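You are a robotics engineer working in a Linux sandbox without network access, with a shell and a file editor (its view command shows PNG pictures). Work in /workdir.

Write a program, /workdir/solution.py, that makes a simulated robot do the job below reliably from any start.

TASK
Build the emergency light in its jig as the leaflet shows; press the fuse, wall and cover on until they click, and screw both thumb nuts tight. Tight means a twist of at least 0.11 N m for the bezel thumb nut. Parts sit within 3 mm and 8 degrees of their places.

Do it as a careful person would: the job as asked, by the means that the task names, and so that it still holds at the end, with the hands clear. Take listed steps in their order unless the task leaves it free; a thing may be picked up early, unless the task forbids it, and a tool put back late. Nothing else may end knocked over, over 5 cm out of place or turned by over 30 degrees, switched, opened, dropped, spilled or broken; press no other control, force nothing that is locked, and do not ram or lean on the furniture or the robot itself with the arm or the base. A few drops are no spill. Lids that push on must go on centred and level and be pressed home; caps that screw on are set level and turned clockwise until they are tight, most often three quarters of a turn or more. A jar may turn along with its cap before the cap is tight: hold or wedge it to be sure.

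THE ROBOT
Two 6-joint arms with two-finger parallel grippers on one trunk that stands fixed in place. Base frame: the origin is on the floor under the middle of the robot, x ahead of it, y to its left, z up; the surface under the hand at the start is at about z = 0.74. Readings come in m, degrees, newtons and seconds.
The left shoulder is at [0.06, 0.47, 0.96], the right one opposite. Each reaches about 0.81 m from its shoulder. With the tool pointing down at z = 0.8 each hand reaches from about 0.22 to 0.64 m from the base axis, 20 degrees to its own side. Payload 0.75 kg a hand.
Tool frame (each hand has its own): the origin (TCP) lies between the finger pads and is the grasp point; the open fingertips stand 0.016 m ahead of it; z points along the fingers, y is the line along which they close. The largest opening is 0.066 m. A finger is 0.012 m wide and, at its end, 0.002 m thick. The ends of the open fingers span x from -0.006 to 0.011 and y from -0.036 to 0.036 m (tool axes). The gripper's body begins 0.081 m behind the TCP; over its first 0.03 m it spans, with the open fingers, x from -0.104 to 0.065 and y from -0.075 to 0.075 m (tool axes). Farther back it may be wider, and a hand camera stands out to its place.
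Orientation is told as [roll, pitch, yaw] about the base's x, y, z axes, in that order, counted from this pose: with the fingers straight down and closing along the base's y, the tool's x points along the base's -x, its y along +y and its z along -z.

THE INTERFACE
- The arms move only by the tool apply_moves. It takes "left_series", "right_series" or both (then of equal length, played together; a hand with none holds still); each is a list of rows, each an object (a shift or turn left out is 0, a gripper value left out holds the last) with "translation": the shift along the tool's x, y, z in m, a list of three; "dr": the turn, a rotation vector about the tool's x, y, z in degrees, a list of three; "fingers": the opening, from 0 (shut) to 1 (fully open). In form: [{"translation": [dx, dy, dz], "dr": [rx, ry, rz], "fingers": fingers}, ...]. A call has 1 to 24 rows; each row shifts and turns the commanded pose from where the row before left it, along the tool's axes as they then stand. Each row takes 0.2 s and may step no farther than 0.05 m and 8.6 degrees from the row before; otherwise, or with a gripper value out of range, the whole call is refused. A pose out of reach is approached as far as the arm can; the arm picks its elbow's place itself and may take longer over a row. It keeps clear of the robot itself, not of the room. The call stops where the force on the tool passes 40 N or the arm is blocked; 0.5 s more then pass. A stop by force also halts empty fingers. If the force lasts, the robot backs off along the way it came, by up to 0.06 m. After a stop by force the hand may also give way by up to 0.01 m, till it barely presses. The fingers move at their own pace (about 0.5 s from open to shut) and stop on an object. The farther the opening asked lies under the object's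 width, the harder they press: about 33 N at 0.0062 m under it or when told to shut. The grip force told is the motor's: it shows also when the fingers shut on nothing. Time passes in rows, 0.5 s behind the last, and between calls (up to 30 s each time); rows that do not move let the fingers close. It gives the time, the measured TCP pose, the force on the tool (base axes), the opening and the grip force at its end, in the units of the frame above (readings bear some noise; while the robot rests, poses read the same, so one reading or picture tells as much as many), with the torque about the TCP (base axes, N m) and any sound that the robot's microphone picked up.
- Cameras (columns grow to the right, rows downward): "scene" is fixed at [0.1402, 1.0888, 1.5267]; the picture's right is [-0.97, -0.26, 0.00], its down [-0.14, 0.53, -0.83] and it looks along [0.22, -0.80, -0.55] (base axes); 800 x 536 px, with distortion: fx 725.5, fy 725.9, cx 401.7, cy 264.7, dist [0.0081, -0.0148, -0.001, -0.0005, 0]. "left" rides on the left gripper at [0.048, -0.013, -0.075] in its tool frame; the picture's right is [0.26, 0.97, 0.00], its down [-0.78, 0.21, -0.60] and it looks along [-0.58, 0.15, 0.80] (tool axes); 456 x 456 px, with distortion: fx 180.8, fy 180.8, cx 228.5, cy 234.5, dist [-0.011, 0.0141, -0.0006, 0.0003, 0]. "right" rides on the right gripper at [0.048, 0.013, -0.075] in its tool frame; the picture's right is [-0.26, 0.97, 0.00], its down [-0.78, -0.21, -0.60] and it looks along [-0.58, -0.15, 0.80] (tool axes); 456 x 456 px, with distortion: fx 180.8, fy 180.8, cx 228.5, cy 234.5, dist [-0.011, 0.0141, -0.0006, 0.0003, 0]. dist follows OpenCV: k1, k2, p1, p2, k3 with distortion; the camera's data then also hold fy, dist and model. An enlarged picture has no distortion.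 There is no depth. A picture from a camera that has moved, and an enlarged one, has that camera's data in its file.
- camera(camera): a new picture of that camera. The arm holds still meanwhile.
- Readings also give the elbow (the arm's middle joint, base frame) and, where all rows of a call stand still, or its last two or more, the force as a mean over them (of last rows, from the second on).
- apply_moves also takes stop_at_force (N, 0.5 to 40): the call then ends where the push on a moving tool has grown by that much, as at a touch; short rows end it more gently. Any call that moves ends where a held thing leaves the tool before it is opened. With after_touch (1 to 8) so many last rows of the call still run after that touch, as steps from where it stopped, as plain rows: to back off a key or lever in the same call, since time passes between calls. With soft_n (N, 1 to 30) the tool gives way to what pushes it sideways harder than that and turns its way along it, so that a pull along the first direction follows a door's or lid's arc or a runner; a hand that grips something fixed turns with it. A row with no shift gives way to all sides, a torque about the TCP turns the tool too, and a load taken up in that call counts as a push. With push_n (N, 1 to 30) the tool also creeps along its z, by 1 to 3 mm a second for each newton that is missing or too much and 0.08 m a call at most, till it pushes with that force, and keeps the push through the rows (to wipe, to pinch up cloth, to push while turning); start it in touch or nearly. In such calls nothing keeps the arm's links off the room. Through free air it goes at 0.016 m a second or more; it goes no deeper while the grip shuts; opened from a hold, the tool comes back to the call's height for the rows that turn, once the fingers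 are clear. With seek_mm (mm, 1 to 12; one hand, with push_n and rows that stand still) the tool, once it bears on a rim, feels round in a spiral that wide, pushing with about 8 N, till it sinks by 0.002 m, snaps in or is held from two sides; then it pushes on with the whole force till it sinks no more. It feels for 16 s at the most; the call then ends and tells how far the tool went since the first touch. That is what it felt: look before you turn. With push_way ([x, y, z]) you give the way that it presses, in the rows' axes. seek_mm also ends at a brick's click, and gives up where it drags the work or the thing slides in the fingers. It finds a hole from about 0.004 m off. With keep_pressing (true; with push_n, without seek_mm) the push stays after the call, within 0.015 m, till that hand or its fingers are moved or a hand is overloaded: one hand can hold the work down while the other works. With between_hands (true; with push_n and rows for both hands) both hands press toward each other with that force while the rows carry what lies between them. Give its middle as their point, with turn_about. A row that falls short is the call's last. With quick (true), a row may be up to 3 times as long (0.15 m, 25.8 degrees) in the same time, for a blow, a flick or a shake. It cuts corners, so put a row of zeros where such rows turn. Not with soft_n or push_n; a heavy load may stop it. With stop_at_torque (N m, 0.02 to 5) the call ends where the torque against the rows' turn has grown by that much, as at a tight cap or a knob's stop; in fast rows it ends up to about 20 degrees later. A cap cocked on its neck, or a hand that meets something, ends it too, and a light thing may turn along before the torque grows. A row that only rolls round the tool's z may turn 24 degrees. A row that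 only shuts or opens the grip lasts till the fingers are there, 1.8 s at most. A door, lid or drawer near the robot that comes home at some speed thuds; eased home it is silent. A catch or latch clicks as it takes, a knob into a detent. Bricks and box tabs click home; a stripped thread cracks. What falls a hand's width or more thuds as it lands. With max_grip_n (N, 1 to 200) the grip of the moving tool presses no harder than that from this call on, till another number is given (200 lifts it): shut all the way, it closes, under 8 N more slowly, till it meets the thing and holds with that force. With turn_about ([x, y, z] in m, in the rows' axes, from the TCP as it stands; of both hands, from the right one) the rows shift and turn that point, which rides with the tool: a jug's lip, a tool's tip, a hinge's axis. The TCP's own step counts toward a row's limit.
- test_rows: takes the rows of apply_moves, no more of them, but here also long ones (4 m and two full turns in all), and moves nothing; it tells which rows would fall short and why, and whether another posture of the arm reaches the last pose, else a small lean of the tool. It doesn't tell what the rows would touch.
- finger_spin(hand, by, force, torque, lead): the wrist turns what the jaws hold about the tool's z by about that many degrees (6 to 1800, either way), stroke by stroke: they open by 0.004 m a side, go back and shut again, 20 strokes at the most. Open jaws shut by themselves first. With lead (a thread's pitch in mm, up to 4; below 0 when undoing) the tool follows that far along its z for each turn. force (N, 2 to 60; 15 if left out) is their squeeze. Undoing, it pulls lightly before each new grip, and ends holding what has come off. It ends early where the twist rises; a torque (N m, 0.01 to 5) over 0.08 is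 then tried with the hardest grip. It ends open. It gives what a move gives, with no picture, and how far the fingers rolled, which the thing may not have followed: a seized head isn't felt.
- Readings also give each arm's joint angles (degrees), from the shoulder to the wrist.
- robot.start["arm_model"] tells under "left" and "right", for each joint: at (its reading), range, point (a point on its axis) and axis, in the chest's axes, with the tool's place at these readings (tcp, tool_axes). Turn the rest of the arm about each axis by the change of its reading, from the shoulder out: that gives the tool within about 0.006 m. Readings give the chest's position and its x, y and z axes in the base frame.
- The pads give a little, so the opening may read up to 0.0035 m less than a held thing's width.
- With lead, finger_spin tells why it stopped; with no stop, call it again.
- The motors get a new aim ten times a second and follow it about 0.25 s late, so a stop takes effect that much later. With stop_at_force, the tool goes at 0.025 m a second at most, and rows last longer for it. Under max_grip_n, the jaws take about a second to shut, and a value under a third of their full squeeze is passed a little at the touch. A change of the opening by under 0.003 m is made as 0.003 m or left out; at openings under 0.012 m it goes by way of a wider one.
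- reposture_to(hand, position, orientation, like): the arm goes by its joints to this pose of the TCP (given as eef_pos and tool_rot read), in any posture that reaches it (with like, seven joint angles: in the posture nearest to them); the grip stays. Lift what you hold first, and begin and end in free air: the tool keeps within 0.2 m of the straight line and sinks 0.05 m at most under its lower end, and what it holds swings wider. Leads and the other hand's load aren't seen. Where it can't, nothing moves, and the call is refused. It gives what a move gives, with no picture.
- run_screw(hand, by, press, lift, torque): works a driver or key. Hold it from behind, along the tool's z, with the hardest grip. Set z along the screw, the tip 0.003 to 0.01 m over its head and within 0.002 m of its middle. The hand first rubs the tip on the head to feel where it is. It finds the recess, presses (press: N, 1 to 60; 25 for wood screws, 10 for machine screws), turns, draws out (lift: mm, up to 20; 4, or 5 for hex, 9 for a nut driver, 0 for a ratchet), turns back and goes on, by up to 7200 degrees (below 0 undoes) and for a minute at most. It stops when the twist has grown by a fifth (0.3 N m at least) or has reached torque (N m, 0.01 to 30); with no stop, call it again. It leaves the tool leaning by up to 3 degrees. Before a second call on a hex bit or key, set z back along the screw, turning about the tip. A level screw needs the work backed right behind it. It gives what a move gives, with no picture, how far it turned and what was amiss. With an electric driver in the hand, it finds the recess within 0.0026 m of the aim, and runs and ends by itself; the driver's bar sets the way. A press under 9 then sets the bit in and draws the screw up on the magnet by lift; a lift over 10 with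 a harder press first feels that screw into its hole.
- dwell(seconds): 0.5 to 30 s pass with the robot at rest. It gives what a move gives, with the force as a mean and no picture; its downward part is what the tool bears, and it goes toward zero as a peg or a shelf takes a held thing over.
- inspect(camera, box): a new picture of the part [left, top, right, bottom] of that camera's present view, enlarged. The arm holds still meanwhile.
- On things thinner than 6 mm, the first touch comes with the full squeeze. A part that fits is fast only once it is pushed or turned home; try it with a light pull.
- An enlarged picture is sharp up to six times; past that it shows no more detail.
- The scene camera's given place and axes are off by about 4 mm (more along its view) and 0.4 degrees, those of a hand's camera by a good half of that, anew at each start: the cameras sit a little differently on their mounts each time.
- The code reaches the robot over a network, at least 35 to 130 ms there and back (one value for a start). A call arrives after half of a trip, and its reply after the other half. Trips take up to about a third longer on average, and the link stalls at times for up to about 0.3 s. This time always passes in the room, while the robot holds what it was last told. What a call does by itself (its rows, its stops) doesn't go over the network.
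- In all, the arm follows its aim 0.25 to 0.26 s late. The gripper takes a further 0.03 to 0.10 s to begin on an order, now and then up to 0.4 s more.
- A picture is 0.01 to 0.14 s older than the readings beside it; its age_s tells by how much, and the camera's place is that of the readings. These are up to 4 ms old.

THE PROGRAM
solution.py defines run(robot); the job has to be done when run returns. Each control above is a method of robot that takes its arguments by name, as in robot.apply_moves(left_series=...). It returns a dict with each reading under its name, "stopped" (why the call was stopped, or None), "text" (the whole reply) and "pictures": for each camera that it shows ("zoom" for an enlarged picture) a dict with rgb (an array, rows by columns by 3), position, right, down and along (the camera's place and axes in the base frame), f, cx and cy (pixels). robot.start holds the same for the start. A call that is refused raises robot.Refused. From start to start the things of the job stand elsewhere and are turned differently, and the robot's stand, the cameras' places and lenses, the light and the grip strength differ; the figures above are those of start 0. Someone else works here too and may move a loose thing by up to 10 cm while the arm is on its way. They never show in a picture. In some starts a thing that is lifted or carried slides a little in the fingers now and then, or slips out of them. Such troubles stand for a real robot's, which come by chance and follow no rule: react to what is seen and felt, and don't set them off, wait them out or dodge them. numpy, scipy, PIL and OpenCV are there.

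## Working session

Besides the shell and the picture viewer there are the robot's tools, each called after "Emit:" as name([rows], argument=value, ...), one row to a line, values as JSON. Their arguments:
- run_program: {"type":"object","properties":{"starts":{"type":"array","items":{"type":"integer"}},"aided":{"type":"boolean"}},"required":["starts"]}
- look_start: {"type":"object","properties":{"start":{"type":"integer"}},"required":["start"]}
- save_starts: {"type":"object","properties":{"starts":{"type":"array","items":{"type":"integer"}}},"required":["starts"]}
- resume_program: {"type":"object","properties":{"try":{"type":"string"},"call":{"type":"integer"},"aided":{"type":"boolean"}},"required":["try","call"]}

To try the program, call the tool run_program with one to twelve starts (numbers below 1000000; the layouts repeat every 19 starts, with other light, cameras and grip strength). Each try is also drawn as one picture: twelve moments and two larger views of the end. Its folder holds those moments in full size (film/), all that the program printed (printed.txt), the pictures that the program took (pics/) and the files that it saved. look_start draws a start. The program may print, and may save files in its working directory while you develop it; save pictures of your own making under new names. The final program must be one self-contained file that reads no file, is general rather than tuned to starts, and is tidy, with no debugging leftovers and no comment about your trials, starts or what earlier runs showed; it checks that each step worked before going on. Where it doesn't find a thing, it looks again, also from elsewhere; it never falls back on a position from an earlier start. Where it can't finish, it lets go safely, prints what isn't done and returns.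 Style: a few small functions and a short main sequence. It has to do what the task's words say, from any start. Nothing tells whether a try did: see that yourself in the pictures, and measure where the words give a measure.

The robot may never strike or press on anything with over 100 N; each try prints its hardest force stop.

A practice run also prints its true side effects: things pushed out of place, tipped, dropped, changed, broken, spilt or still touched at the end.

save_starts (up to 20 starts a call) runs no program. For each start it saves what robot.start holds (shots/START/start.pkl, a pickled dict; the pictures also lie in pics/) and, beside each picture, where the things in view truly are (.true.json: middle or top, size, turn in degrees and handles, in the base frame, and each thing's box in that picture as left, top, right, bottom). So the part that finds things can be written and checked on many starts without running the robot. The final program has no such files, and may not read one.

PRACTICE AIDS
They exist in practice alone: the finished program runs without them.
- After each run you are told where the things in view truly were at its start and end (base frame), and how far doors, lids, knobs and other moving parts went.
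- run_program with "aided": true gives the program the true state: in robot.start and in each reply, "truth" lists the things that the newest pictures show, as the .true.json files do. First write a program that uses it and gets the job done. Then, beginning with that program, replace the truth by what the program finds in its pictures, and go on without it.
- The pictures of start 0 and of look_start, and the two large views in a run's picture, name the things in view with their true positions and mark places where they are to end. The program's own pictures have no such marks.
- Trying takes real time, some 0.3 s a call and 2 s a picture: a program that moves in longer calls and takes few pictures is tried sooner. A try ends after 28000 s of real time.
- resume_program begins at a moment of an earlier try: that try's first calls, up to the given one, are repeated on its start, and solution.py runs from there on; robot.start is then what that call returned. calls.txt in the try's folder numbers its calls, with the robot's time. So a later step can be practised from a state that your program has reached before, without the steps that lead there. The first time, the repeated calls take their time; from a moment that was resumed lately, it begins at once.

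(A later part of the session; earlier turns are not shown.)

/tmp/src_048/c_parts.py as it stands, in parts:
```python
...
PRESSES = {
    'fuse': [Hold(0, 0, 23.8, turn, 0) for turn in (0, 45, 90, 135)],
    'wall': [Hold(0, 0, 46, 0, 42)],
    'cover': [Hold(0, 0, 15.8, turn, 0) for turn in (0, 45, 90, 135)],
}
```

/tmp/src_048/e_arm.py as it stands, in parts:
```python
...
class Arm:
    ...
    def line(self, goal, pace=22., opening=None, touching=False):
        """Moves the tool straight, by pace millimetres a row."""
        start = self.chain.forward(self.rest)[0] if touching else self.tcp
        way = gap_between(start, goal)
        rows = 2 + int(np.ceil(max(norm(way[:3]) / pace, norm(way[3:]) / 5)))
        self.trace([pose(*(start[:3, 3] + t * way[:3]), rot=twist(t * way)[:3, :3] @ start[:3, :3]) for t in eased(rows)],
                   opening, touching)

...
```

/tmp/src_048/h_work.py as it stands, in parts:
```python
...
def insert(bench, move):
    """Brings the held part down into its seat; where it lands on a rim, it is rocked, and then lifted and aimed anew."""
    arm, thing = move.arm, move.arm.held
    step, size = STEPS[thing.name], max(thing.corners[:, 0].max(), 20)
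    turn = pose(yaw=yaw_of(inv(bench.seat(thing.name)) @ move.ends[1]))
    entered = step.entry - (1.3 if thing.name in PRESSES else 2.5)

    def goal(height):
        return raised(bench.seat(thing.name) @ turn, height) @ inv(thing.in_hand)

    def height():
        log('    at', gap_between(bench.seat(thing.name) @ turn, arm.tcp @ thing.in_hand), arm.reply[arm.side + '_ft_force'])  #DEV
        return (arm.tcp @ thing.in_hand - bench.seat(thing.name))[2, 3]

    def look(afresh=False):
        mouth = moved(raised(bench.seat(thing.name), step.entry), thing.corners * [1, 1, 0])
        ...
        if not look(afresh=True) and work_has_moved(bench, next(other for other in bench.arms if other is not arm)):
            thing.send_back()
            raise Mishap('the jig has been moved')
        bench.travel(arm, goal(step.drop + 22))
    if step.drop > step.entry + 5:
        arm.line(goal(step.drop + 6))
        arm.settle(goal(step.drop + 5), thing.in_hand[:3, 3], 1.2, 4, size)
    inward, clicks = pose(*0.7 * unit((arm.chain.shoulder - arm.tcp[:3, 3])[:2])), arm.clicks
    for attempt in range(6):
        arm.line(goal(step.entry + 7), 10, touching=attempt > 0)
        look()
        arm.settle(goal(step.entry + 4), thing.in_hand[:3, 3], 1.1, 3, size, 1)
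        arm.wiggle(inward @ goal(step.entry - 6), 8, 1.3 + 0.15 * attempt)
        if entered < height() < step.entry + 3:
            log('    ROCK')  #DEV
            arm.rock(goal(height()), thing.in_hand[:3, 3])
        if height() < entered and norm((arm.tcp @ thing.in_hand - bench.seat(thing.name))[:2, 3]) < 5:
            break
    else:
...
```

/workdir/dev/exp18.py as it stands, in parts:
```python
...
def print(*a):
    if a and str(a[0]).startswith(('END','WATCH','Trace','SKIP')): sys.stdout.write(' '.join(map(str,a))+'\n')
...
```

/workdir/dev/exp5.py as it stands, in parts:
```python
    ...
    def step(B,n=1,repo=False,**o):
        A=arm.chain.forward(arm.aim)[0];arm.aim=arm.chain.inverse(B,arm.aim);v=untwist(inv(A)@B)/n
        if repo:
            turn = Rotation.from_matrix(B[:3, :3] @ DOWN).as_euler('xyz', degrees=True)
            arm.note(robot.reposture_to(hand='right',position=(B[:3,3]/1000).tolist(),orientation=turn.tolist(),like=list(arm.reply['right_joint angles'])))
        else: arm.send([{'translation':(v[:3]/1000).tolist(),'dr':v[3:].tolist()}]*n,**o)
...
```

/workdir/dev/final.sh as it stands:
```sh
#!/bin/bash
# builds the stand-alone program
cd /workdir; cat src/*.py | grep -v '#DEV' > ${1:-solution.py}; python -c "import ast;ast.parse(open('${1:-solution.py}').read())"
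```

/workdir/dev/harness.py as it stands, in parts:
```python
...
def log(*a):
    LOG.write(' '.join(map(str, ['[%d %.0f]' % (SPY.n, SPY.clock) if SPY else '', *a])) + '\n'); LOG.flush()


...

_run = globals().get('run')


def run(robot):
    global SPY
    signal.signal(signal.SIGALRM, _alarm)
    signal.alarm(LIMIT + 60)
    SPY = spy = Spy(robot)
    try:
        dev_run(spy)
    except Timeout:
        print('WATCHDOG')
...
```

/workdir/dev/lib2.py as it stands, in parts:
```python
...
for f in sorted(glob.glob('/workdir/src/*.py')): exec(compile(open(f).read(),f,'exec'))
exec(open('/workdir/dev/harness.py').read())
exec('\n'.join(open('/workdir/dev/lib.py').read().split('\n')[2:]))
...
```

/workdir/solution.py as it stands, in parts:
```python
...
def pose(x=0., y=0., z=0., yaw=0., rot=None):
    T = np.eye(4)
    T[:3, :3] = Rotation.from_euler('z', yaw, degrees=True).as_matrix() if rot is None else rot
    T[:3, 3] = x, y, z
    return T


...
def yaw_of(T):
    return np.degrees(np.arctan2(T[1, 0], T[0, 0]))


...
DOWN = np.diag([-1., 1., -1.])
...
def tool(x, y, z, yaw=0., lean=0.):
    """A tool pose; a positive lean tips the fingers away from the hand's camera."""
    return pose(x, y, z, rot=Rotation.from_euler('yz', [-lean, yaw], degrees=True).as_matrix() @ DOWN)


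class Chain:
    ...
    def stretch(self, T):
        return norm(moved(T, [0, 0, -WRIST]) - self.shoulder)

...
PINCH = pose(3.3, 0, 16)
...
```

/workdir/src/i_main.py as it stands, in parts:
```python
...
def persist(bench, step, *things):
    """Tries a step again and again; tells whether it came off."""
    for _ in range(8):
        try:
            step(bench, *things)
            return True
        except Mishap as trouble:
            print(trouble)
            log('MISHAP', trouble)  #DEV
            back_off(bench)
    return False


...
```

```bash
cd /workdir && pgrep -fa simplan; tail -2 /tmp/simA.txt | cut -c1-300; python - <<'EOF'
p='src/h_work.py'; s=open(p).read()
s=s.replace('''    entered = step.entry - (1.3 if thing.name in PRESSES else 2.5)

''','''
''')
s=s.replace('''    for attempt in range(6):
        arm.line(goal(step.entry + 7), 10''','''    for attempt in range(6):
        entered = max(step.entry - (1.3 if thing.name in PRESSES else 2.5), 1.5 + 0.25 * attempt)
        arm.line(goal(step.entry + 7), 10''')
open(p,'w').write(s)
EOF
export OMP_NUM_THREADS=1 OPENBLAS_NUM_THREADS=1
(timeout 300 python dev/simplan.py 048_start72 7:8 > /tmp/simA.txt 2>&1 &) ; timeout 300 python dev/simplan.py 048_start72 8:9 > /tmp/simB.txt 2>&1; sleep 30; cat /tmp/simA.txt /tmp/simB.txt; cat src/e_arm.py
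```

```text
12184 timeout 570 python dev/simplan.py 048_start72 2:9
048_start72 6 [ 521. -135.] True 54s chassis(397,196)>L(394,-176)8 left cup(609,-121)>R(478,70)2 wall(505,195)>L(394,-176)6 cover(613,193)>L(394,-176)9 right led(607,77)>L(334,-116)2 right cup(558,33)>L(340,-128)2
048_start72 7 [ 521. -135.] True 62s right cup(391,-84)>L(424,94)1 lens(332,-106)>R(394,-218)1 chassis(397,196)>L(358,-104)2 right led(624,-132)>R(430,-50)2 wall(505,195)>L(358,-104)2 cover(613,193)>L(358,-104)4 left led(597,5)>L(376,-152)7 left cup(570,41)>L(340,-56)2
048_start72 7 [ 521. -135.] True 95s right cup(391,-84)>L(424,94)1 lens(332,-106)>R(394,-218)1 chassis(397,196)>L(358,-104)2 right led(624,-132)>R(430,-50)2 wall(505,195)>L(358,-104)2 cover(613,193)>L(358,-104)4 left led(597,5)>L(376,-152)7 left cup(570,41)>L(340,-56)2
048_start72 8 [ 521. -135.] True 87s right led(372,-164)>R(388,82)2 chassis(397,196)>L(358,-182)6 left cup(623,-93)>R(430,-224)3 wall(505,195)>L(358,-182)5 cover(613,193)>L(358,-182)7 left led(597,5)>L(364,-134)4
048_start72 8 [ 521. -135.] True 83s right led(372,-164)>R(388,82)2 chassis(397,196)>L(358,-182)6 left cup(623,-93)>R(430,-224)3 wall(505,195)>L(358,-182)5 cover(613,193)>L(358,-182)7 left led(597,5)>L(364,-134)4


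class Mishap(Exception):
    """Something did not go as planned."""


def camera_pose(picture):
    axes = Rotation.from_matrix(np.c_[picture['right'], picture['down'], picture['along']]).as_matrix()
    return pose(*np.multiply(picture['position'], 1000), rot=axes)


def eased(count):
    pace = np.r_[0.5, np.ones(max(count - 3, 0)), 0.5, 0.15]
    return np.cumsum(pace) / pace.sum()


CAMERA_PLACE = {'left': (47.7, -12.7, -74.9), 'right': (47.7, 12.7, -74.9)}
JERK = np.array([0.04, 0.08, 0.3, 0.2, 0.18, 0.2])
STIFFNESS = np.array([100, 300, 300, 90, 115, 9])
SOME_JOINTS = list(np.ndindex(*[2] * 6))[1:]


class Arm:
    """One arm: where its hand truly is, and moves that allow for the friction in its joints."""

    def __init__(self, robot, side):
        self.robot, self.side, self.lens = robot, side, robot.start['pictures'][side]
        self.chain = Chain(robot.start['arm_model'][side], robot.start['chest position'])
        self.offsets, self.sightings, self.finger_fits = np.zeros(6), [], []
        self.held, self.opening, self.clicks, self.balks = None, 66, 0, []
        self.note(robot.start)
        read, camera = self.chain.forward(self.q)[0], camera_pose(self.lens)
        self.mount = self.told_mount = pose(*CAMERA_PLACE[side], rot=(inv(read) @ camera)[:3, :3])
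        self.told_shift = (camera - read @ self.mount)[:3, 3]
        self.lose_aim()

    def note(self, reply):
        turn = Rotation.from_euler('xyz', reply[self.side + '_tool_rot'], degrees=True).as_matrix() @ DOWN
        read = pose(*np.multiply(reply[self.side + '_eef_pos'], 1000), rot=turn)
        self.q = self.chain.inverse(read, np.array(reply[self.side + '_joint angles'])[self.chain.used])
        self.gap, self.reply = 1000 * reply[self.side + '_finger_gap'], reply
        self.listen(reply)

    def listen(self, reply):
        self.clicks += any(sound in str(reply.get('heard')) for sound in ('snap', 'click'))

    @property
    def tcp(self):
        return self.chain.forward(self.q + self.offsets)[0]

    @property
    def rest(self):
        """The true joint angles that the arm would come to if it touched nothing."""
        return self.aim - self.sag - self.slack + self.offsets

    def lose_aim(self):
        """After a stop, the commanded pose is known only roughly."""
        self.aim, self.sag, self.slack, self.adrift = self.q.copy(), np.zeros(6), np.zeros(6), True

    def regain_aim(self):
        """Commands the present pose outright; for free air."""
        if self.adrift:
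            T = self.chain.forward(self.q)[0]
            turn = Rotation.from_matrix(T[:3, :3] @ DOWN).as_euler('xyz', degrees=True)
            self.aim, self.slack, self.adrift = self.q.copy(), np.zeros(6), False
            with suppress(self.robot.Refused):
                self.note(self.robot.reposture_to(hand=self.side, position=(T[:3, 3] / 1000).tolist(),
                                                  orientation=turn.tolist(), like=list(self.reply[self.side + '_joint angles'])))

    def play(self):
        """How far each joint's aim runs ahead before the joint follows; the shoulder's grows with its load."""
        reach = norm((moved(self.tcp, [0, 0, -WRIST / 2]) - self.chain.shoulder)[:2])
        return np.array([0.12, reach / 590, 0.21, 0.17, 0.23, 0.18])

    def send(self, rows):
        try:
            self.note(self.robot.apply_moves(**{self.side + '_series': rows}))
            trouble = self.reply['stopped'] or ('out of reach' in self.reply['text'] and 'out of reach')
        except self.robot.Refused as refusal:
            trouble = refusal
        if trouble:
            self.lose_aim()
            raise Mishap(f'the {self.side} arm stopped: {trouble}')

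    def command(self, aims, opening=None):
        """Sends the motors' aims, one to a row."""
        path = [self.aim]
        for aim in aims:
            step = untwist(inv(self.chain.forward(path[-1])[0]) @ self.chain.forward(aim)[0])
            path += list(np.linspace(path[-1], aim, 2 + int(max(norm(step[:3]) / 48, norm(step[3:]) / 8.3)))[1:])
        poses, self.aim = [self.chain.forward(q)[0] for q in path], path[-1]
        steps = [untwist(inv(A) @ B) for A, B in zip(poses, poses[1:])]
        rows = [{'translation': (v[:3] / 1000).tolist(), 'dr': v[3:].tolist()} for v in steps]
        if opening is not None:
            rows[0]['fingers'], self.opening = opening / 66, opening
        for first in range(0, len(rows), 24):
            self.send(rows[first:first + 24])

    def follow(self, path, opening=None, touching=False):
        """Runs through the given true joint angles. Unless it is touching something, the arm shows how much it sags."""
        if not touching:
            self.sag = self.aim - self.q - self.slack
        play, last, aims = self.play(), self.rest, []
        for q in path:
            moving = abs(q - last) > 0.02
            self.slack, last = np.where(moving, play * np.sign(q - last), self.slack), np.where(moving, q, last)
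            aims.append(last - self.offsets + self.sag + self.slack)
        self.command(aims, opening)

    def trace(self, poses, opening=None, touching=False):
        path = [self.q + self.offsets]
        for T in poses:
            path.append(self.chain.inverse(self.chain.within_reach(T), path[-1]))
        self.follow(path[1:], opening, touching)

    def line(self, goal, pace=22., opening=None, touching=False):
        """Moves the tool straight, by pace millimetres a row."""
        start = self.chain.forward(self.rest)[0] if touching else self.tcp
        way = gap_between(start, goal)
        rows = 2 + int(np.ceil(max(norm(way[:3]) / pace, norm(way[3:]) / 5)))
        self.trace([pose(*(start[:3, 3] + t * way[:3]), rot=twist(t * way)[:3, :3] @ start[:3, :3]) for t in eased(rows)],
                   opening, touching)

    def wiggle(self, goal, drop, radius, turns=2, touching=False):
        """Comes down to the goal in small circles, so that a part finds its lead-in and does not wedge."""
        t = np.arange(1, 8 * turns + 1) / (8 * turns)
        around = radius * np.minimum(1, 4 - 4 * t) * np.exp(2j * np.pi * turns * t)
        heights = drop * np.maximum(0, 1 - 1.5 * t)
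        self.trace([pose(c.real, c.imag, z) @ goal for c, z in zip(around, heights)], touching=touching)

    def push(self, forces, tip, origin=None):
        """Pushes with the point tip (tool axes), a force (base axes) to a row, by the give of each joint from the origin on."""
        q = self.q if origin is None else self.chain.inverse(origin, self.q + self.offsets) - self.offsets
        torques = np.degrees(np.array(forces) @ self.motions(tip)[1][:3]) / 1000
        slacks = self.play() * np.clip(torques / 0.3, -1, 1)
        self.slack = slacks[-1]
        self.command(q + self.sag + slacks + np.degrees(torques / STIFFNESS))

    def press(self, force, tip):
        self.push([(0, 0, -force)] * 3, tip)

    def rock(self, origin, tip, force=3.5, radial=3.2, across=2.6):
        """Presses down with a sideways force that goes round and grows, so that a part finds its lead-in and slides down it."""
        around = np.r_[0, np.linspace(0.3, 1, 19), 0.5, 0, 0] * np.exp(1j * np.arange(23) * np.pi / 4)
        forces = np.c_[radial * around.real, across * around.imag, np.full(23, -force)]
        self.push(moved(pose(yaw=self.chain.bearing(origin[:3, 3])), forces), tip, origin)

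    def press_to_click(self, tip):
        clicks = self.clicks
        with suppress(Mishap):
            for force in (8, 13, 18, 22, 25, 28, 28):
                if self.clicks == clicks:
                    self.press(force, tip)
                    log('    press', force, self.tcp[:3, 3], self.reply[self.side + '_ft_force'], self.gap)  #DEV

    def swing(self, goal, opening=None):
        """Moves each joint evenly to its angle for the goal."""
        ends = np.array([self.q + self.offsets, self.chain.posture(goal)])
        poses = [self.chain.forward(q)[0] for q in np.linspace(*ends, 11)]
        steps = np.array([gap_between(A, B) for A, B in zip(poses, poses[1:])])
        rows = 10 * max(norm(steps[:, :3], axis=1).max() / 45, norm(steps[:, 3:], axis=1).max() / 7.8)
        legs = 1 + int(rows / 21)
        stops = np.linspace(*ends, legs + 1)
        for a, b in zip(stops, stops[1:]):
            self.follow([a + t * (b - a) for t in eased(3 + int(rows / legs))], opening)

    def motions(self, tip):
        """The pose of the point tip (tool axes), and its shift and turn (base axes) for a degree of each joint."""
        T, J = self.chain.forward(self.q + self.offsets)
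        return T @ pose(*tip), np.r_[T[:3, :3] @ (J[:3] + np.radians(np.cross(J[3:].T, tip)).T), T[:3, :3] @ J[3:]]

    def settle(self, goal, tip, within, height=2.5, size=30., tries=2):
        """Brings the point tip (tool axes) to its place. Joints slip by jerks, so as few as will do are moved."""
        for k in range(tries + 1):
            here, J = self.motions(tip)
            W = np.diag([1, 1, within / height] + [np.radians(size)] * 3)
            miss, J = W @ gap_between(here, goal @ pose(*tip)), W @ J
            log('   settle', miss, gap_between(here, goal @ pose(*tip))[2:])  #DEV
            if k == tries or (norm(miss[:2]) < within and norm(miss[2:]) < 1.3 * within):
                return
            steps = [np.linalg.lstsq(J * used, miss, rcond=None)[0] for used in SOME_JOINTS]
            step = min(steps, key=lambda step: norm(np.r_[J @ step - miss, norm(J, axis=0) * JERK * (abs(step) > 1e-6)]))
            self.follow([self.q + self.offsets + step * t for t in (0.8, 1)])

    def clamp(self, outward=False):
        self.send([{'fingers': float(outward)}])

    def release(self, opening=None):
        """Sets the fingers to the opening, or to the one that they had before they were clamped."""
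        self.opening = self.opening if opening is None else opening
        self.send([{'fingers': self.opening / 66}])

    def zoom(self, box):
        reply = self.robot.inspect(camera=self.side, box=[int(v) for v in box])
        picture = reply['pictures']['zoom']
        self.listen(reply)
        self.q = self.chain.inverse(pose(*-self.told_shift) @ camera_pose(picture) @ inv(self.told_mount), self.q)
        return View(picture, self.tcp @ self.mount, finger_shape(self.gap).at(inv(self.mount)))

    def look(self, points, margin=8.):
        """An enlarged view of the points and the margin around them."""
        P = moved(inv(self.tcp @ self.mount), points)
        depth = np.maximum(P[:, 2:], 30)
        uv = P[:, :2] / depth * self.lens['f'] + (self.lens['cx'], self.lens['cy'])
        low, high = (uv - margin * self.lens['f'] / depth).min(0), (uv + margin * self.lens['f'] / depth).max(0)
        size = np.clip((high - low).max(), 76, 260)
        corner = np.clip((low + high - size) / 2, 0, 455 - size)
        return self.zoom(np.r_[corner, corner + size])

    def viewpoint(self, point, distance, turn=0., lean=0.):
        """A tool pose from which the camera has the point in the clear part of its view."""
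        bearing = self.chain.bearing(point)
        for tip in range(0, 70, 2):
            R = pose(yaw=bearing) @ twist([0, 0, 0, 0, -tip, 0]) @ tool(0, 0, 0, turn, lean)
            T = pose(*(point - moved(R, self.told_mount[:3, 3] + (0, 0, distance)))) @ R
            if self.chain.stretch(T) < REACH - 20:
                break
        return T
```

```bash
cd /workdir && pkill -f simplan.py; cat src/a_geom.py; sed -n '1,/^class Survey/p' src/b_vision.py; cat src/d_chain.py
```

```text
from collections import namedtuple
from contextlib import suppress
from functools import lru_cache
from itertools import takewhile

import cv2
import numpy as np
from scipy.spatial.transform import Rotation


# ---------------------------------------------------------------- poses (4 x 4, mm and degrees)

def pose(x=0., y=0., z=0., yaw=0., rot=None):
    T = np.eye(4)
    T[:3, :3] = Rotation.from_euler('z', yaw, degrees=True).as_matrix() if rot is None else rot
    T[:3, 3] = x, y, z
    return T


def twist(v):
    """The pose of a shift v[:3] and a rotation vector v[3:]."""
    return pose(*v[:3], rot=Rotation.from_rotvec(v[3:], degrees=True).as_matrix())


def untwist(T):
    return np.r_[T[:3, 3], Rotation.from_matrix(T[:3, :3]).as_rotvec(degrees=True)]


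def moved(T, points):
    return np.asarray(points, float) @ T[:3, :3].T + T[:3, 3]


def raised(T, height):
    return pose(z=height) @ T


def gap_between(A, B):
    """The shift of B from A and its turn, both in the base's axes."""
    return np.r_[B[:3, 3] - A[:3, 3], untwist(B @ inv(A))[3:]]


def carried(cov, X):
    """The covariance of a twist of the frame X, told for the frame that X is given in."""
    R = X[:3, :3]
    A = np.block([[R, np.radians(np.cross(X[:3, 3], R.T).T)], [0 * R, R]])
    return A @ cov @ A.T


def yaw_of(T):
    return np.degrees(np.arctan2(T[1, 0], T[0, 0]))


def wrap(angle):
    return (angle + 180) % 360 - 180


def unit(v):
    return v / (np.linalg.norm(v, axis=-1, keepdims=True) + 1e-12)


inv, norm = np.linalg.inv, np.linalg.norm


# ---------------------------------------------------------------- shapes

def rect(w, d, r=0., r_right=None):
    """A counter-clockwise outline with rounded corners."""
    if not r and not r_right:
        return np.array([[w, d], [-w, d], [-w, -d], [w, -d]]) / 2
    r_right = r if r_right is None else r_right
    points = []
    for k, (sx, sy, q) in enumerate([(1, 1, r_right), (-1, 1, r), (-1, -1, r), (1, -1, r_right)]):
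        a = np.radians(90 * k + np.linspace(0, 90, 10 if q else 1))
        points.append(np.c_[sx * (w / 2 - q) + q * np.cos(a), sy * (d / 2 - q) + q * np.sin(a)])
    return np.vstack(points)


def disc(d, n=36):
    a = np.arange(n) * 2 * np.pi / n
    return np.c_[np.cos(a), np.sin(a)] * d / 2


class Shape:
    """Triangles that hide things, and edges with the normals of the faces on both sides."""

    def __init__(self, tris, edges, normals):
        self.tris, self.edges, self.normals = tris, edges, normals

    def __add__(self, other):
        return Shape(*(np.concatenate(p) for p in zip(vars(self).values(), vars(other).values())))

    def at(self, T):
        return Shape(moved(T, self.tris), moved(T, self.edges), self.normals @ T[:3, :3].T)

    def hiding_only(self):
        return Shape(self.tris, self.edges[:0], self.normals[:0])

    def corners(self):
        return np.unique(np.r_[self.tris.reshape(-1, 3), self.edges[:, 0]].round(1), axis=0)


NOTHING = Shape(np.zeros((0, 3, 3)), np.zeros((0, 2, 3)), np.zeros((0, 2, 3)))


def loft(rings, x=0., y=0.):
    """The surface through (outline, height) rings; an outline of None closes it."""
    full = next(o for o, _ in rings if o is not None)
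    V = np.array([np.c_[(0 * full + full.mean(0) if o is None else o) + (x, y), z + np.zeros(len(full))]
                  for o, z in rings])
    W = np.roll(V, -1, 1)
    N = unit(np.cross(W[1:] - V[:-1], V[1:] - W[:-1]))
    padded = np.pad(N, ((1, 1), (0, 0), (0, 0)))
    tris = np.r_[np.stack([V[:-1], W[:-1], W[1:]], 2), np.stack([V[:-1], W[1:], V[1:]], 2)]
    edges = np.r_[np.stack([V, W], 2), np.stack([W[:-1], W[1:]], 2)]
    normals = np.r_[np.stack([padded[:-1], padded[1:]], 2), np.stack([N, np.roll(N, -1, 1)], 2)]
    return Shape(tris.reshape(-1, 3, 3), edges.reshape(-1, 2, 3), normals.reshape(-1, 2, 3))


def block(outline, z0, z1, x=0., y=0.):
    return loft([(None, z0), (outline, z0), (outline, z1), (None, z1)], x, y)


def tube(outer, inner, z0, z1, x=0., y=0.):
    return loft([(outer, z0), (outer, z1), (inner, z1), (inner, z0)], x, y)


def lathe(profile, x=0., y=0.):
    return loft([(disc(d) if d else None, z) for d, z in profile], x, y)


# ---------------------------------------------------------------- fitting shapes to pictures

class View:
    """An enlarged picture, the pose of its camera, and the fingers that stand in its way (camera axes)."""

    def __init__(self, picture, camera, fingers=NOTHING):
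        self.rgb, self.camera, self.fingers = picture['rgb'], camera, fingers
        self.f, self.centre = picture['f'], np.array([picture['cx'], picture['cy']])
        self.size = np.array(self.rgb.shape[1::-1])
        self.tone = cv2.GaussianBlur(np.log(self.rgb.astype(np.float32) + 25), (0, 0), max(0.8, self.f / 800))
        self.noise = np.median(norm(self.tone[::3, 2::3] - self.tone[::3, :-2:3], axis=2))

    def pixels(self, P):
        return P[..., :2] / np.maximum(P[..., 2:], 1) * self.f + self.centre


def grain(tone, mask=None):
    """For each pixel, a vector of up to unit length at twice the angle of the edge there."""
    gx, gy = cv2.Sobel(tone, -1, 1, 0), cv2.Sobel(tone, -1, 0, 1)
    power = (gx * gx + gy * gy).sum(2)
    power += 8 * np.median(power if mask is None else power[mask]) + 1e-6
    return np.dstack([(gx * gx - gy * gy).sum(2) / power, (2 * gx * gy).sum(2) / power])


def doubled(normal):
    return np.stack([normal[..., 0] ** 2 - normal[..., 1] ** 2, 2 * normal[..., 0] * normal[..., 1]], -1).astype(np.float32)


def hidden(P, tris):
    """Which points (camera axes) lie behind the triangles."""
    a, b, c = tris.transpose(1, 0, 2)
    volume = np.einsum('ij,ij->i', a, np.cross(b, c))
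    front = volume < -1e-6
    dual = np.stack([np.cross(b, c), np.cross(c, a), np.cross(a, b)])[:, front] / volume[front, None]
    u, v, w = dual.astype(np.float32) @ P.T.astype(np.float32)
    return ((u >= 0) & (v >= 0) & (w >= 0) & (u + v + w > 1 + 0.5 / norm(P, axis=1))).any(0)


def edge_points(view, shape, T, others=NOTHING, most=700):
    """Points on the edges that the camera sees of the shape at T (camera axes), with their directions."""
    seen = shape.at(T)
    facing = np.einsum('ijk,ik->ij', seen.normals, seen.edges.mean(1)) < 0
    sharp = np.einsum('ij,ij->i', seen.normals[:, 0], seen.normals[:, 1]) < 0.9
    keep = (facing[:, 0] != facing[:, 1]) | (sharp & facing.any(1))
    drawn = view.pixels(seen.edges)
    keep = np.flatnonzero(keep & (seen.edges[..., 2].min(1) > 5) & ((drawn.max(1) > 0) & (drawn.min(1) < view.size)).all(1))
    length = norm(drawn[keep, 1] - drawn[keep, 0], axis=1)
    ends = np.cumsum(length)
    marks = np.arange(2, length.sum(), max(4, length.sum() / 6000))
    k = np.searchsorted(ends, marks)
    edges = shape.edges[keep[k]]
    way = edges[:, 1] - edges[:, 0]
    P = edges[:, 1] - way * ((ends[k] - marks) / length[k])[:, None]
    uv = view.pixels(moved(T, P))
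    k = np.flatnonzero(((uv > 4) & (uv < view.size - 5)).all(1))
    k = k[::1 + len(k) // (3 * most)]
    k = k[~hidden(moved(T, P[k]), np.r_[seen.tris, others.tris, view.fingers.tris])]
    return P[k], unit(way[k])


def project_edges(view, T, P, way):
    uv = view.pixels(moved(T, P))
    along = unit(view.pixels(moved(T, P + 0.1 * way)) - uv)
    return uv, np.c_[-along[:, 1], along[:, 0]]


def edge_candidates(view, uv, normal, reach):
    """Offsets along each normal at which the picture has an edge, and how clear that edge is (0 to 1)."""
    steps = np.arange(-reach - 2, reach + 3.)
    across = uv[:, None] + normal[:, None] * steps[:, None]
    along = np.c_[normal[:, 1], -normal[:, 0]][:, None]
    profile = sum(cv2.remap(view.tone, (across + s * along).astype(np.float32), None, cv2.INTER_LINEAR,
                            borderMode=cv2.BORDER_REPLICATE) for s in (-3, -1.5, 0, 1.5, 3)) / 5
    slope = norm(profile[:, 2:] - profile[:, :-2], axis=2)
    before, here, after = slope[:, :-2], slope[:, 1:-1], slope[:, 2:]
    peak = (here > before) & (here >= after)
    offset = steps[2:-2] + peak * 0.5 * (before - after) / np.minimum(before - 2 * here + after, -1e-9)
    floor = np.maximum(3 * max(np.percentile(slope, 25), view.noise), 0.15 * slope.max(1, keepdims=True))
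    return offset, peak * here ** 3 / (here ** 3 + floor ** 3 + 1e-12)


def edge_jacobian(view, T, P, normal):
    """How far each edge point moves along its normal with a twist of the shape about its origin."""
    Q = moved(T, P)
    g = np.c_[normal, -(normal * Q[:, :2]).sum(1) / Q[:, 2]] * view.f / Q[:, 2:] @ T[:3, :3]
    return np.c_[g, np.radians(np.cross(P, g))]


def spread(shift, turn):
    """The covariance of a twist, from the deviations along and about the three axes."""
    return np.diag(np.r_[np.broadcast_to(shift, 3), np.broadcast_to(turn, 3)] ** 2.)


def likely_twists(view, T, P, way, cov, blur, count):
    """The twists, drawn from cov, that bring the most edge points onto edges of the picture."""
    field = cv2.GaussianBlur(grain(view.tone), (0, 0), blur)
    P, way = P[::1 + len(P) // 120], way[::1 + len(P) // 120]
    wanted, rng = doubled(project_edges(view, T, P, way)[1]), np.random.default_rng(0)
    root = np.linalg.cholesky(cov)

    def score(x):
        Q = P @ Rotation.from_rotvec(x[:, 3:], degrees=True).as_matrix().transpose(0, 2, 1) + x[:, None, :3]
        found = cv2.remap(field, view.pixels(moved(T, Q)).astype(np.float32), None, cv2.INTER_LINEAR)
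        return (found * wanted).sum(2).mean(1)

    draws = np.r_[np.zeros((1, 6)), rng.normal(0, 1.1, (2500, 6))]
    marks, best = score(draws @ root.T) * np.exp(-(draws ** 2).sum(1) / 100), []
    for _ in range(count):
        top = draws[marks.argmax()]
        marks[norm((draws - top) @ root.T @ edge_jacobian(view, T, P, project_edges(view, T, P, way)[1]).T, axis=1)
              < 2 * blur * np.sqrt(len(P))] = -1
        for step in (0.4, 0.2):
            near = np.r_[[top], top + rng.normal(0, step, (200, 6))]
            top = near[score(near @ root.T).argmax()]
        best.append(root @ top)
    return best


def settle_edges(view, T, P, way, cov, x, widths):
    """Draws the edge points onto the picture's edges. Gives the twist, its weight and the share of edges met."""
    prior = inv(cov)
    for width in widths:
        here = T @ twist(x)
        uv, normal = project_edges(view, here, P, way)
        offset, clear = edge_candidates(view, uv, normal, int(3 * width + 2))
        J, step = edge_jacobian(view, here, P, normal), np.zeros(6)
        for _ in range(5):
            miss = offset - (J @ step)[:, None]
            met = clear * np.exp(-(miss / width) ** 2 / 2)
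            w = met / (met.sum(1, keepdims=True) + 0.2) / (width ** 2 * max(5, len(P) / 60))
            weight = (J.T * w.sum(1)) @ J
            step += np.linalg.solve(weight + prior, J.T @ (w * miss).sum(1) - prior @ (x + step))
        x = untwist(twist(x) @ twist(step))
    return x, weight, met.max(1).mean()


Fit = namedtuple('Fit', 'pose weight match points')


def fit(view, shape, T, cov, others=NOTHING, tries=3, tolerance=0.3):
    """The pose of a shape that is thought to be at T, give or take cov."""
    to_camera = inv(view.camera)
    seen, others = to_camera @ T, others.at(to_camera)
    P, way = edge_points(view, shape, seen, others)
    if len(P) < 25:
        return Fit(T, np.zeros((6, 6)), 0., 0)
    J = edge_jacobian(view, seen, P, project_edges(view, seen, P, way)[1])
    doubt = np.sqrt(((J @ cov) * J).sum(1).mean())
    finest = max(0.9, tolerance * view.f / moved(seen, P)[:, 2].mean())
    blur = max(doubt / 7, finest)
    guesses = likely_twists(view, seen, P, way, cov, blur, tries) if doubt > 2 * finest else [np.zeros(6)]
    trials = [settle_edges(view, seen, P, way, cov, x, np.geomspace(1.5 * blur, finest, 4)) for x in guesses]
    x = max(trials, key=lambda t: t[2] - t[0] @ np.linalg.solve(cov, t[0]) / 300)[0]
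    P, way = edge_points(view, shape, seen @ twist(x), others)
    if len(P) < 25:
        return Fit(T, np.zeros((6, 6)), 0., 0)
    x, weight, match = settle_edges(view, seen, P, way, cov, x, [1.5 * finest, finest, finest])
    return Fit(T @ twist(x), weight, match, len(P))


def likeliest(fits):
    """Which of the fits to believe; a later one has to be clearly better."""
    return int(np.argmax([seen.match - 0.04 * k for k, seen in enumerate(fits)]))


# ---------------------------------------------------------------- searching the bench

TABLE = 740.
BENCH = np.array([[220., -600.], [820., 500.]])


class Survey:


# ---------------------------------------------------------------- the arms

DOWN = np.diag([-1., 1., -1.])
WRIST, REACH = 199.7, 594.


def tool(x, y, z, yaw=0., lean=0.):
    """A tool pose; a positive lean tips the fingers away from the hand's camera."""
    return pose(x, y, z, rot=Rotation.from_euler('yz', [-lean, yaw], degrees=True).as_matrix() @ DOWN)


class Chain:
    """An arm's kinematics, from its model."""

    def __init__(self, model, chest):
        used = [k for k, axis in enumerate(model['axis']) if any(axis)]
        self.used, self.at = used, np.array(model['at'])[used]
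        self.axes, self.points = unit(np.array(model['axis'])[used]), (np.array(model['point'])[used] + chest) * 1000
        self.limits = np.array(model['range'])[used]
        axes = Rotation.from_matrix(np.transpose(model['tool_axes'])).as_matrix()
        self.tcp = pose(*(np.add(model['tcp'], chest) * 1000), rot=axes)
        self.shoulder = self.points[1]

    def forward(self, q):
        """The tool's pose, and its twist (tool axes) for a degree of each joint."""
        T, axes, points = np.eye(4), [], []
        for R, axis, point in zip(Rotation.from_rotvec(self.axes * (q - self.at)[:, None], degrees=True).as_matrix(),
                                  self.axes, self.points):
            axes.append(T[:3, :3] @ axis)
            points.append(moved(T, point))
            T = T @ pose(*(point - R @ point), rot=R)
        T = T @ self.tcp
        return T, np.c_[np.radians(np.cross(axes, T[:3, 3] - points)) @ T[:3, :3], axes @ T[:3, :3]].T

    def inverse(self, goal, q):
        for _ in range(30):
            T, J = self.forward(q)
            step = np.linalg.solve(J.T @ J + 1e-4 * np.eye(6), J.T @ untwist(inv(T) @ goal))
            q = q + step * min(1, 20 / (abs(step).max() + 1e-9))
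            if abs(step).max() < 1e-3:
                break
        return q

    def bearing(self, point):
        return np.degrees(np.arctan2(point[1] - self.shoulder[1], point[0] - self.shoulder[0]))

    def posture(self, T):
        """The joint angles for a tool pose, with the elbow up and the forearm not rolled over."""
        bearing, side = self.bearing(moved(T, [0, 0, -WRIST])), self.axes[0, 2]
        return self.inverse(T, np.array([side * bearing, 30, 80, 0, 70, side * wrap(bearing - yaw_of(T @ pose(rot=DOWN)))]))

    def stretch(self, T):
        return norm(moved(T, [0, 0, -WRIST]) - self.shoulder)

    def within_reach(self, T):
        """The pose, drawn toward the shoulder as far as it has to be."""
        wrist = moved(T, [0, 0, -WRIST]) - self.shoulder
        beyond = norm(wrist[:2]) - np.sqrt(max(REACH ** 2 - wrist[2] ** 2, 0))
        return pose(*(-max(beyond, 0) * unit(wrist[:2]))) @ T


PINCH = pose(3.3, 0, 16)


def finger_shape(gap):
    """Both fingers (tool axes); only the edges that run to the tips are fitted."""
    def finger(side):
        def ring(x0, x1, inner, outer):
            y0, y1 = sorted([side * (gap / 2 + inner), side * (gap / 2 + outer)])
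            return np.array([[x1, y1], [x0, y1], [x0, y0], [x1, y0]])
        waist = ring(-19.4, 17.7, 4.9, 24)
        end = loft([(waist, -34), (ring(-1.8, 8.4, 0.1, 0.2), np.array([16, 15.2, 15.2, 16]))])
        long = end.edges[..., 2].max(1) > 0
        root = loft([(None, -85), (ring(-20, 24, 7, 32), -85), (ring(-26, 27, 7, 30), -61), (ring(-24, 30, 6, 29), -52),
                     (ring(-22, 28, 5.5, 28), -43), (waist, -34)])
        return Shape(end.tris, end.edges[long], end.normals[long]) + root.hiding_only()
    return finger(1) + finger(-1)


@lru_cache(64)
def hand_points(gap):
    """Points on the outside of the fingers, and on the gripper's body, camera, bracket and wrist (tool axes)."""
    fingers = [(x, side * (gap / 2 + y * max(2.5, min(0.48 * up, 28))), 16 - up)
               for up in (0, 2, 4, 7, 10, 14, 18, 23, 28, 34, 41, 50, 60, 72) for side in (-1, 1) for y in (0.2, 0.6, 1)
               for x in np.linspace(-2.3 - 0.35 * up, 8.9 + 0.25 * up, 5)]
    back = [(x, y, -81) for x in np.linspace(-104, 65, 18) for y in np.linspace(-75, 75, 16)]
    back += [(x, y, -70) for x in (33, 48, 63) for y in (-28, -14, 0, 14, 28)]
    back += [(-110, y, z) for y in range(-28, 29, 14) for z in range(-93, -166, -12)]
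    back += [(x, y, z) for x in (-36, 36) for y in range(-36, 37, 18) for z in range(-96, -230, -19)]
    return np.array(fingers), np.array(back, float)


def calibrate(arms):
    """Sets each arm's reading errors and camera mount, and the places of the things, so that all sightings agree."""
    things = list(dict.fromkeys(thing for arm in arms for _, thing, _ in arm.sightings))

    def unpack(x):
        places = x[12 * len(arms):].reshape(-1, 3)
        return (zip(arms, x[:12 * len(arms)].reshape(-1, 12)),
                {thing: pose(a, b, thing.level, yaw) for thing, (a, b, yaw) in zip(things, places)})

    def errors(x):
        (owns, places), out = unpack(x), []
        for arm, own in owns:
            mount = arm.told_mount @ twist(own[6:])
            out += [inv(arm.chain.forward(q + own[:6])[0] @ mount @ seen.pose) @ places[thing]
                    for q, thing, seen in arm.sightings]
            out += [inv(mount @ seen.pose) for seen in arm.finger_fits]
        out = np.array(out)
        return np.c_[out[:, :3, 3], Rotation.from_matrix(out[:, :3, :3]).as_rotvec(degrees=True)]

    x = np.r_[np.ravel([np.r_[arm.offsets, untwist(inv(arm.told_mount) @ arm.mount)] for arm in arms]),
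              np.ravel([(*thing.pose[:2, 3], yaw_of(thing.pose)) for thing in things])]
    prior = np.r_[np.tile([2, 1, 1, 4, 2, 4, 2, 2, 4, 0.3, 0.3, 0.3], len(arms)) ** -2., np.zeros(3 * len(things))]
    weights = np.array([inv(inv(seen.weight + 1e-3 * np.eye(6)) + spread(0.25, 0.1))
                        for arm in arms for seen in [s for _, _, s in arm.sightings] + arm.finger_fits])
    for sweep in range(8):
        e = errors(x)
        if sweep < 2:
            J = np.stack([(errors(x + 1e-3 * d) - e) / 1e-3 for d in np.eye(len(x))], 2)
        misfit = np.einsum('ki,kij,kj->k', e, weights, e) * (sweep > 1)
        w = weights / (1 + misfit / max(15, 2 * np.median(misfit)))[:, None, None]
        x -= np.linalg.solve(np.diag(prior) + np.einsum('kia,kij,kjb->ab', J, w, J),
                             prior * x + np.einsum('kia,kij,kj->a', J, w, e))
    owns, places = unpack(x)
    for arm, own in owns:
        arm.offsets, arm.mount = own[:6], arm.told_mount @ twist(own[6:])
    for thing in things:
        thing.pose = places[thing]
    log('calibrate', [arm.offsets for arm in arms], misfit.round().astype(int))  #DEV
```

```bash
cd /workdir && python - <<'EOF'
p='src/a_geom.py'; s=open(p).read()
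if not s.startswith('"""'):
    s='''"""Builds the emergency light in its jig.

The hand cameras find each part by fitting its shape to enlarged pictures; views of the jig correct the arms' readings.
Each part is fetched by the arm that reaches it best, seated, and looked at again before the next one is begun.
"""
'''+s
open(p,'w').write(s)
p='src/i_main.py'; s=open(p).read()
s=s.replace("        except Mishap as trouble:\n            print(trouble)\n","        except (Mishap, LookupError, ValueError, cv2.error) as trouble:\n            print(trouble)\n")
open(p,'w').write(s)
EOF
dev/final.sh && wc -l solution.py && grep -n "DEV\|log(\|record(\|checkpoint\|truth\|SPY\|open(" solution.py; awk 'length>130' solution.py | wc -l
python - <<'EOF'
import ast,builtins,re
src=open('/workdir/solution.py').read(); tree=ast.parse(src)
defs={n.name for n in ast.walk(tree) if isinstance(n,(ast.FunctionDef,ast.ClassDef))}
stores={n.id for n in ast.walk(tree) if isinstance(n,ast.Name) and isinstance(n.ctx,ast.Store)}|{a.arg for n in ast.walk(tree) if isinstance(n,ast.arguments) for a in n.args+([n.vararg] if n.vararg else [])}
imps={a.asname or a.name for n in ast.walk(tree) if isinstance(n,(ast.Import,ast.ImportFrom)) for a in n.names}
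loads={n.id for n in ast.walk(tree) if isinstance(n,ast.Name) and isinstance(n.ctx,ast.Load)}
attrs={n.attr for n in ast.walk(tree) if isinstance(n,ast.Attribute)}
print('undefined',loads-defs-stores-imps-set(dir(builtins)))
print('unused',(defs|stores|imps)-loads-attrs)
for f in ast.walk(tree):
    if isinstance(f,ast.FunctionDef):
        st={n.id for n in ast.walk(f) if isinstance(n,ast.Name) and isinstance(n.ctx,ast.Store)}|{a.arg for a in f.args.args}
        ld={n.id for n in ast.walk(f) if isinstance(n,ast.Name) and isinstance(n.ctx,ast.Load)}
        if st-ld-{'_','self'}: print(f.name,st-ld-{'_','self'})
EOF
sed -n '/choosing arm and grasp/,/looking at the work/p' solution.py | sed -n '55,150p'; sed -n '/--- the job/,$p' solution.py | head -50
```

```text
1762 solution.py
145:        self.tone = cv2.GaussianBlur(np.log(self.rgb.astype(np.float32) + 25), (0, 0), max(0.8, self.f / 800))
0
undefined {'refusal'}
unused {'__init__', '_', 'run', '__add__'}
def cheapest(moves, thing, T, relief, limit=np.inf):
    """The best of the ranked moves once it is extended to T, if that costs less than the limit."""
    best = NO_MOVE
    for move in takewhile(lambda move: move.cost < min(best.cost, limit), moves):
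        move = extended(move, thing, T, 20, relief)
        best = move if move.cost < min(best.cost, limit) else best
    return best


def fetching_cost(bench, thing, relief):
    return cheapest(all_moves(bench, thing), thing, thing.pose, relief).cost


def free_places(bench, thing):
    """Bare places where the part could be put down, well spread, each with a cost for how cramped it is."""
    survey = Survey([view for arm, y in zip(bench.arms, (70, -70)) for view, _, _ in bench.survey(arm, [(350, y)])])
    if not thing.nested:
        survey.erase(thing.points(), bare=True)
    for other in bench.known(thing, bench.things['nests'], bench.things['leaflet']):
        survey.erase(other.points())
    front = max(bench.things['jig'].pose[0, 3] - 210, 275)
    room, low, high = survey.room(), thing.corners.min(0), thing.corners.max(0)
    foot = np.mgrid[low[0]:high[0]:13j, low[1]:high[1]:7j, 0:1].reshape(3, -1).T
    spots, places = np.mgrid[280:480:6, -290:291:6].reshape(2, -1).T, []
    for yaw in range(0, thing.kind.period, 30):
        P = spots[:, None] + moved(pose(yaw=yaw), foot)[:, :2]
        margins = room[tuple((P - BENCH[0]).astype(int).T[::-1])].min(0) * (P[..., 0].min(1) > front)
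        while margins.max() > 6:
            spot = spots[np.argmax(np.minimum(margins, 16) - abs(spots[:, 1]) / 300)]
            places.append((pose(*spot, TABLE + 2, yaw), max(13 - margins.max(), 0) / 2))
            margins[norm(spots - spot, axis=1) < 32] = 0
    return places


def fetchings(bench, thing):
    relief = bench.relief(thing)
    return ranked(extended(move, thing, thing.pose, 20, relief) for move in all_moves(bench, thing))


def seatings(bench, thing):
    seat, relief = bench.seat(thing.name), bench.relief(thing, due=True)
    return ranked(extended(move, thing, seat, STEPS[thing.name].drop + 10, relief) for move in all_moves(bench, thing))


def detour(bench, thing, seating, price=np.inf):
    """The best move to a bare place from where the part can be seated when it is due, if both cost less than the price."""
    now, due, fetching, best = bench.relief(thing), bench.relief(thing, due=True), fetchings(bench, thing), NO_MOVE
    for place, cramped in free_places(bench, thing):
        first = cheapest(fetching, thing, place, now, price - cramped - seating[0].cost)
        second = cheapest(seating, thing, place, due, price - cramped - first.cost) if first.arm else NO_MOVE
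        if second.arm:
            best, price = first, first.cost + second.cost + cramped
    return best


def plan(bench, thing):
    """The next move of the part that is due: straight to its seat, or to a place from where that is easier."""
    seating = seatings(bench, thing)
    direct = cheapest(seating, thing, thing.pose, bench.relief(thing))
    price = direct.cost - DETOUR * (3 if thing.nested else 1)
    best = detour(bench, thing, seating, price) if price > seating[0].cost else NO_MOVE
    best = best if best.arm else direct._replace(ends=direct.ends[::-1])
    return best


def hindrance(bench, T):
    """How much a part at T is in the way in front of the jig, where one arm hands parts over to the other."""
    x, y = (inv(bench.things['jig'].pose) @ T)[:2, 3]
    return max(140 - abs(x), 0) / 5 * (y < -60)


def out_of_the_way(bench, thing):
    """The best move to a bare place where the part is less of a hindrance."""
    relief, fetching, best, price = bench.relief(thing), fetchings(bench, thing), NO_MOVE, hindrance(bench, thing.pose) - 2
    for place, cramped in free_places(bench, thing):
        extra = cramped / 2 + hindrance(bench, place)
        move = cheapest(fetching, thing, place, relief, price - extra)
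        if move.arm:
            best, price = move, move.cost + extra
    return best


def plan_strokes(bench, nut):
    """The arm and grasp that turn a nut in the longest strokes, and the nut's poses at both ends of a stroke."""
    relief, best = bench.relief(nut), NO_MOVE
    for move in all_moves(bench, nut):
        middle = pose(*nut.pose[:3, 3], move.arm.chain.bearing(nut.pose[:3, 3]))
        for half in (60, 45, 30, 20):
            if move.cost + 150 / half < best.cost:
                turned = [middle @ pose(yaw=turn) for turn in (half, -half, 0)]
                worst = max(strain(move.arm, T @ move.grasp.tool, opening_for(move.grasp), 20, relief) for T in turned)
                best = min(best, move._replace(cost=move.cost + 150 / half + worst, ends=turned[:2]), key=lambda m: m.cost)
    if best.arm is None:
        raise Mishap(f'no arm can turn the {nut.name}')
    return best

# ---------------------------------------------------------------- the job

def carry(bench, thing, move):
    """Takes a part to another place on the bench; tells whether there was a move to do that by."""
    if move.arm:
        pick(bench, thing, move)
        set_down(bench, move)
    return move.arm is not None


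def at_seat(bench, thing, move):
    return norm((move.ends[1] - bench.seat(thing.name))[:3, 3]) < 15


def make_room(bench, thing):
    """Takes one other part away from the front of the jig; tells whether it could."""
    return any(carry(bench, other, out_of_the_way(bench, other))
               for other in bench.loose() if other is not thing and hindrance(bench, other.pose) > 4)


def bring_forward(bench):
    """Moves one part that the work would put out of reach; tells whether it did."""
    return any(carry(bench, thing, detour(bench, thing, seatings(bench, thing)))
               for thing in bench.loose() if in_the_shade(bench, thing))


def fetch(bench, thing):
    """Gets a part into the hand that can seat it."""
    for lost in [t for t in bench.things.values() if t.missing]:
        find_again(bench, lost)
    for _ in range(8):
        move = plan(bench, thing)
        if move.arm and at_seat(bench, thing, move):
            if not bring_forward(bench):
                return pick(bench, thing, move)
        elif not carry(bench, thing, move) and not make_room(bench, thing):
            break
    raise Mishap(f'no arm can bring the {thing.name} to its place')


def in_place(off, proud=0.):
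    """Whether a part is near enough to its seat, if it may stand that much higher."""
    return off is not None and norm([*off[:2], max(off[2] - proud, 0)]) < 2.4 and norm(off[3:]) < 5.5


def sits_well(bench, arm, thing, afresh=False):
    """Looks whether a part sits in its place; one that clicks is pressed until it does."""
    off = look_at_seated(bench, arm, thing, afresh)
    for _ in range(3):
        if thing.name in PRESSES and not thing.clicked and in_place(off, 4):
```

```bash
cd /workdir && python - <<'EOF'
p='src/g_plan.py'; s=open(p).read()
a=s.index("    best = best if best.arm else direct._replace"); b=s.index("def hindrance")
s=s[:a]+"    return best if best.arm else direct._replace(ends=direct.ends[::-1])\n\n\n"+s[b:]
open(p,'w').write(s)
p='dev/harness.py'; s=open(p).read()
if '_plan' not in s:
    s=s.replace("_run = globals().get('run')","""_run = globals().get('run')
_plan = plan


def plan(bench, thing):
    best = _plan(bench, thing)
    if best.arm: log('PLAN', thing.name, best.arm.side, 'cost %.1f' % best.cost, 'lean', round(np.degrees(np.arcsin(-best.grasp.tool[2, 0]))),
        'grasp', (best.grasp.tool @ PINCH)[:3, 3], round(yaw_of(best.grasp.tool @ pose(rot=DOWN))), 'to', best.ends[1][:3, 3], round(yaw_of(best.ends[1])),
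        'stretch', [round(best.arm.chain.stretch(e @ best.grasp.tool)) for e in best.ends])
    return best
""")
open(p,'w').write(s)
EOF
dev/final.sh && rm -rf /tmp/src_050 && cp -r src /tmp/src_050 && md5sum solution.py
```

```text
956da3719a586f277ab9202ed833df21  solution.py
```

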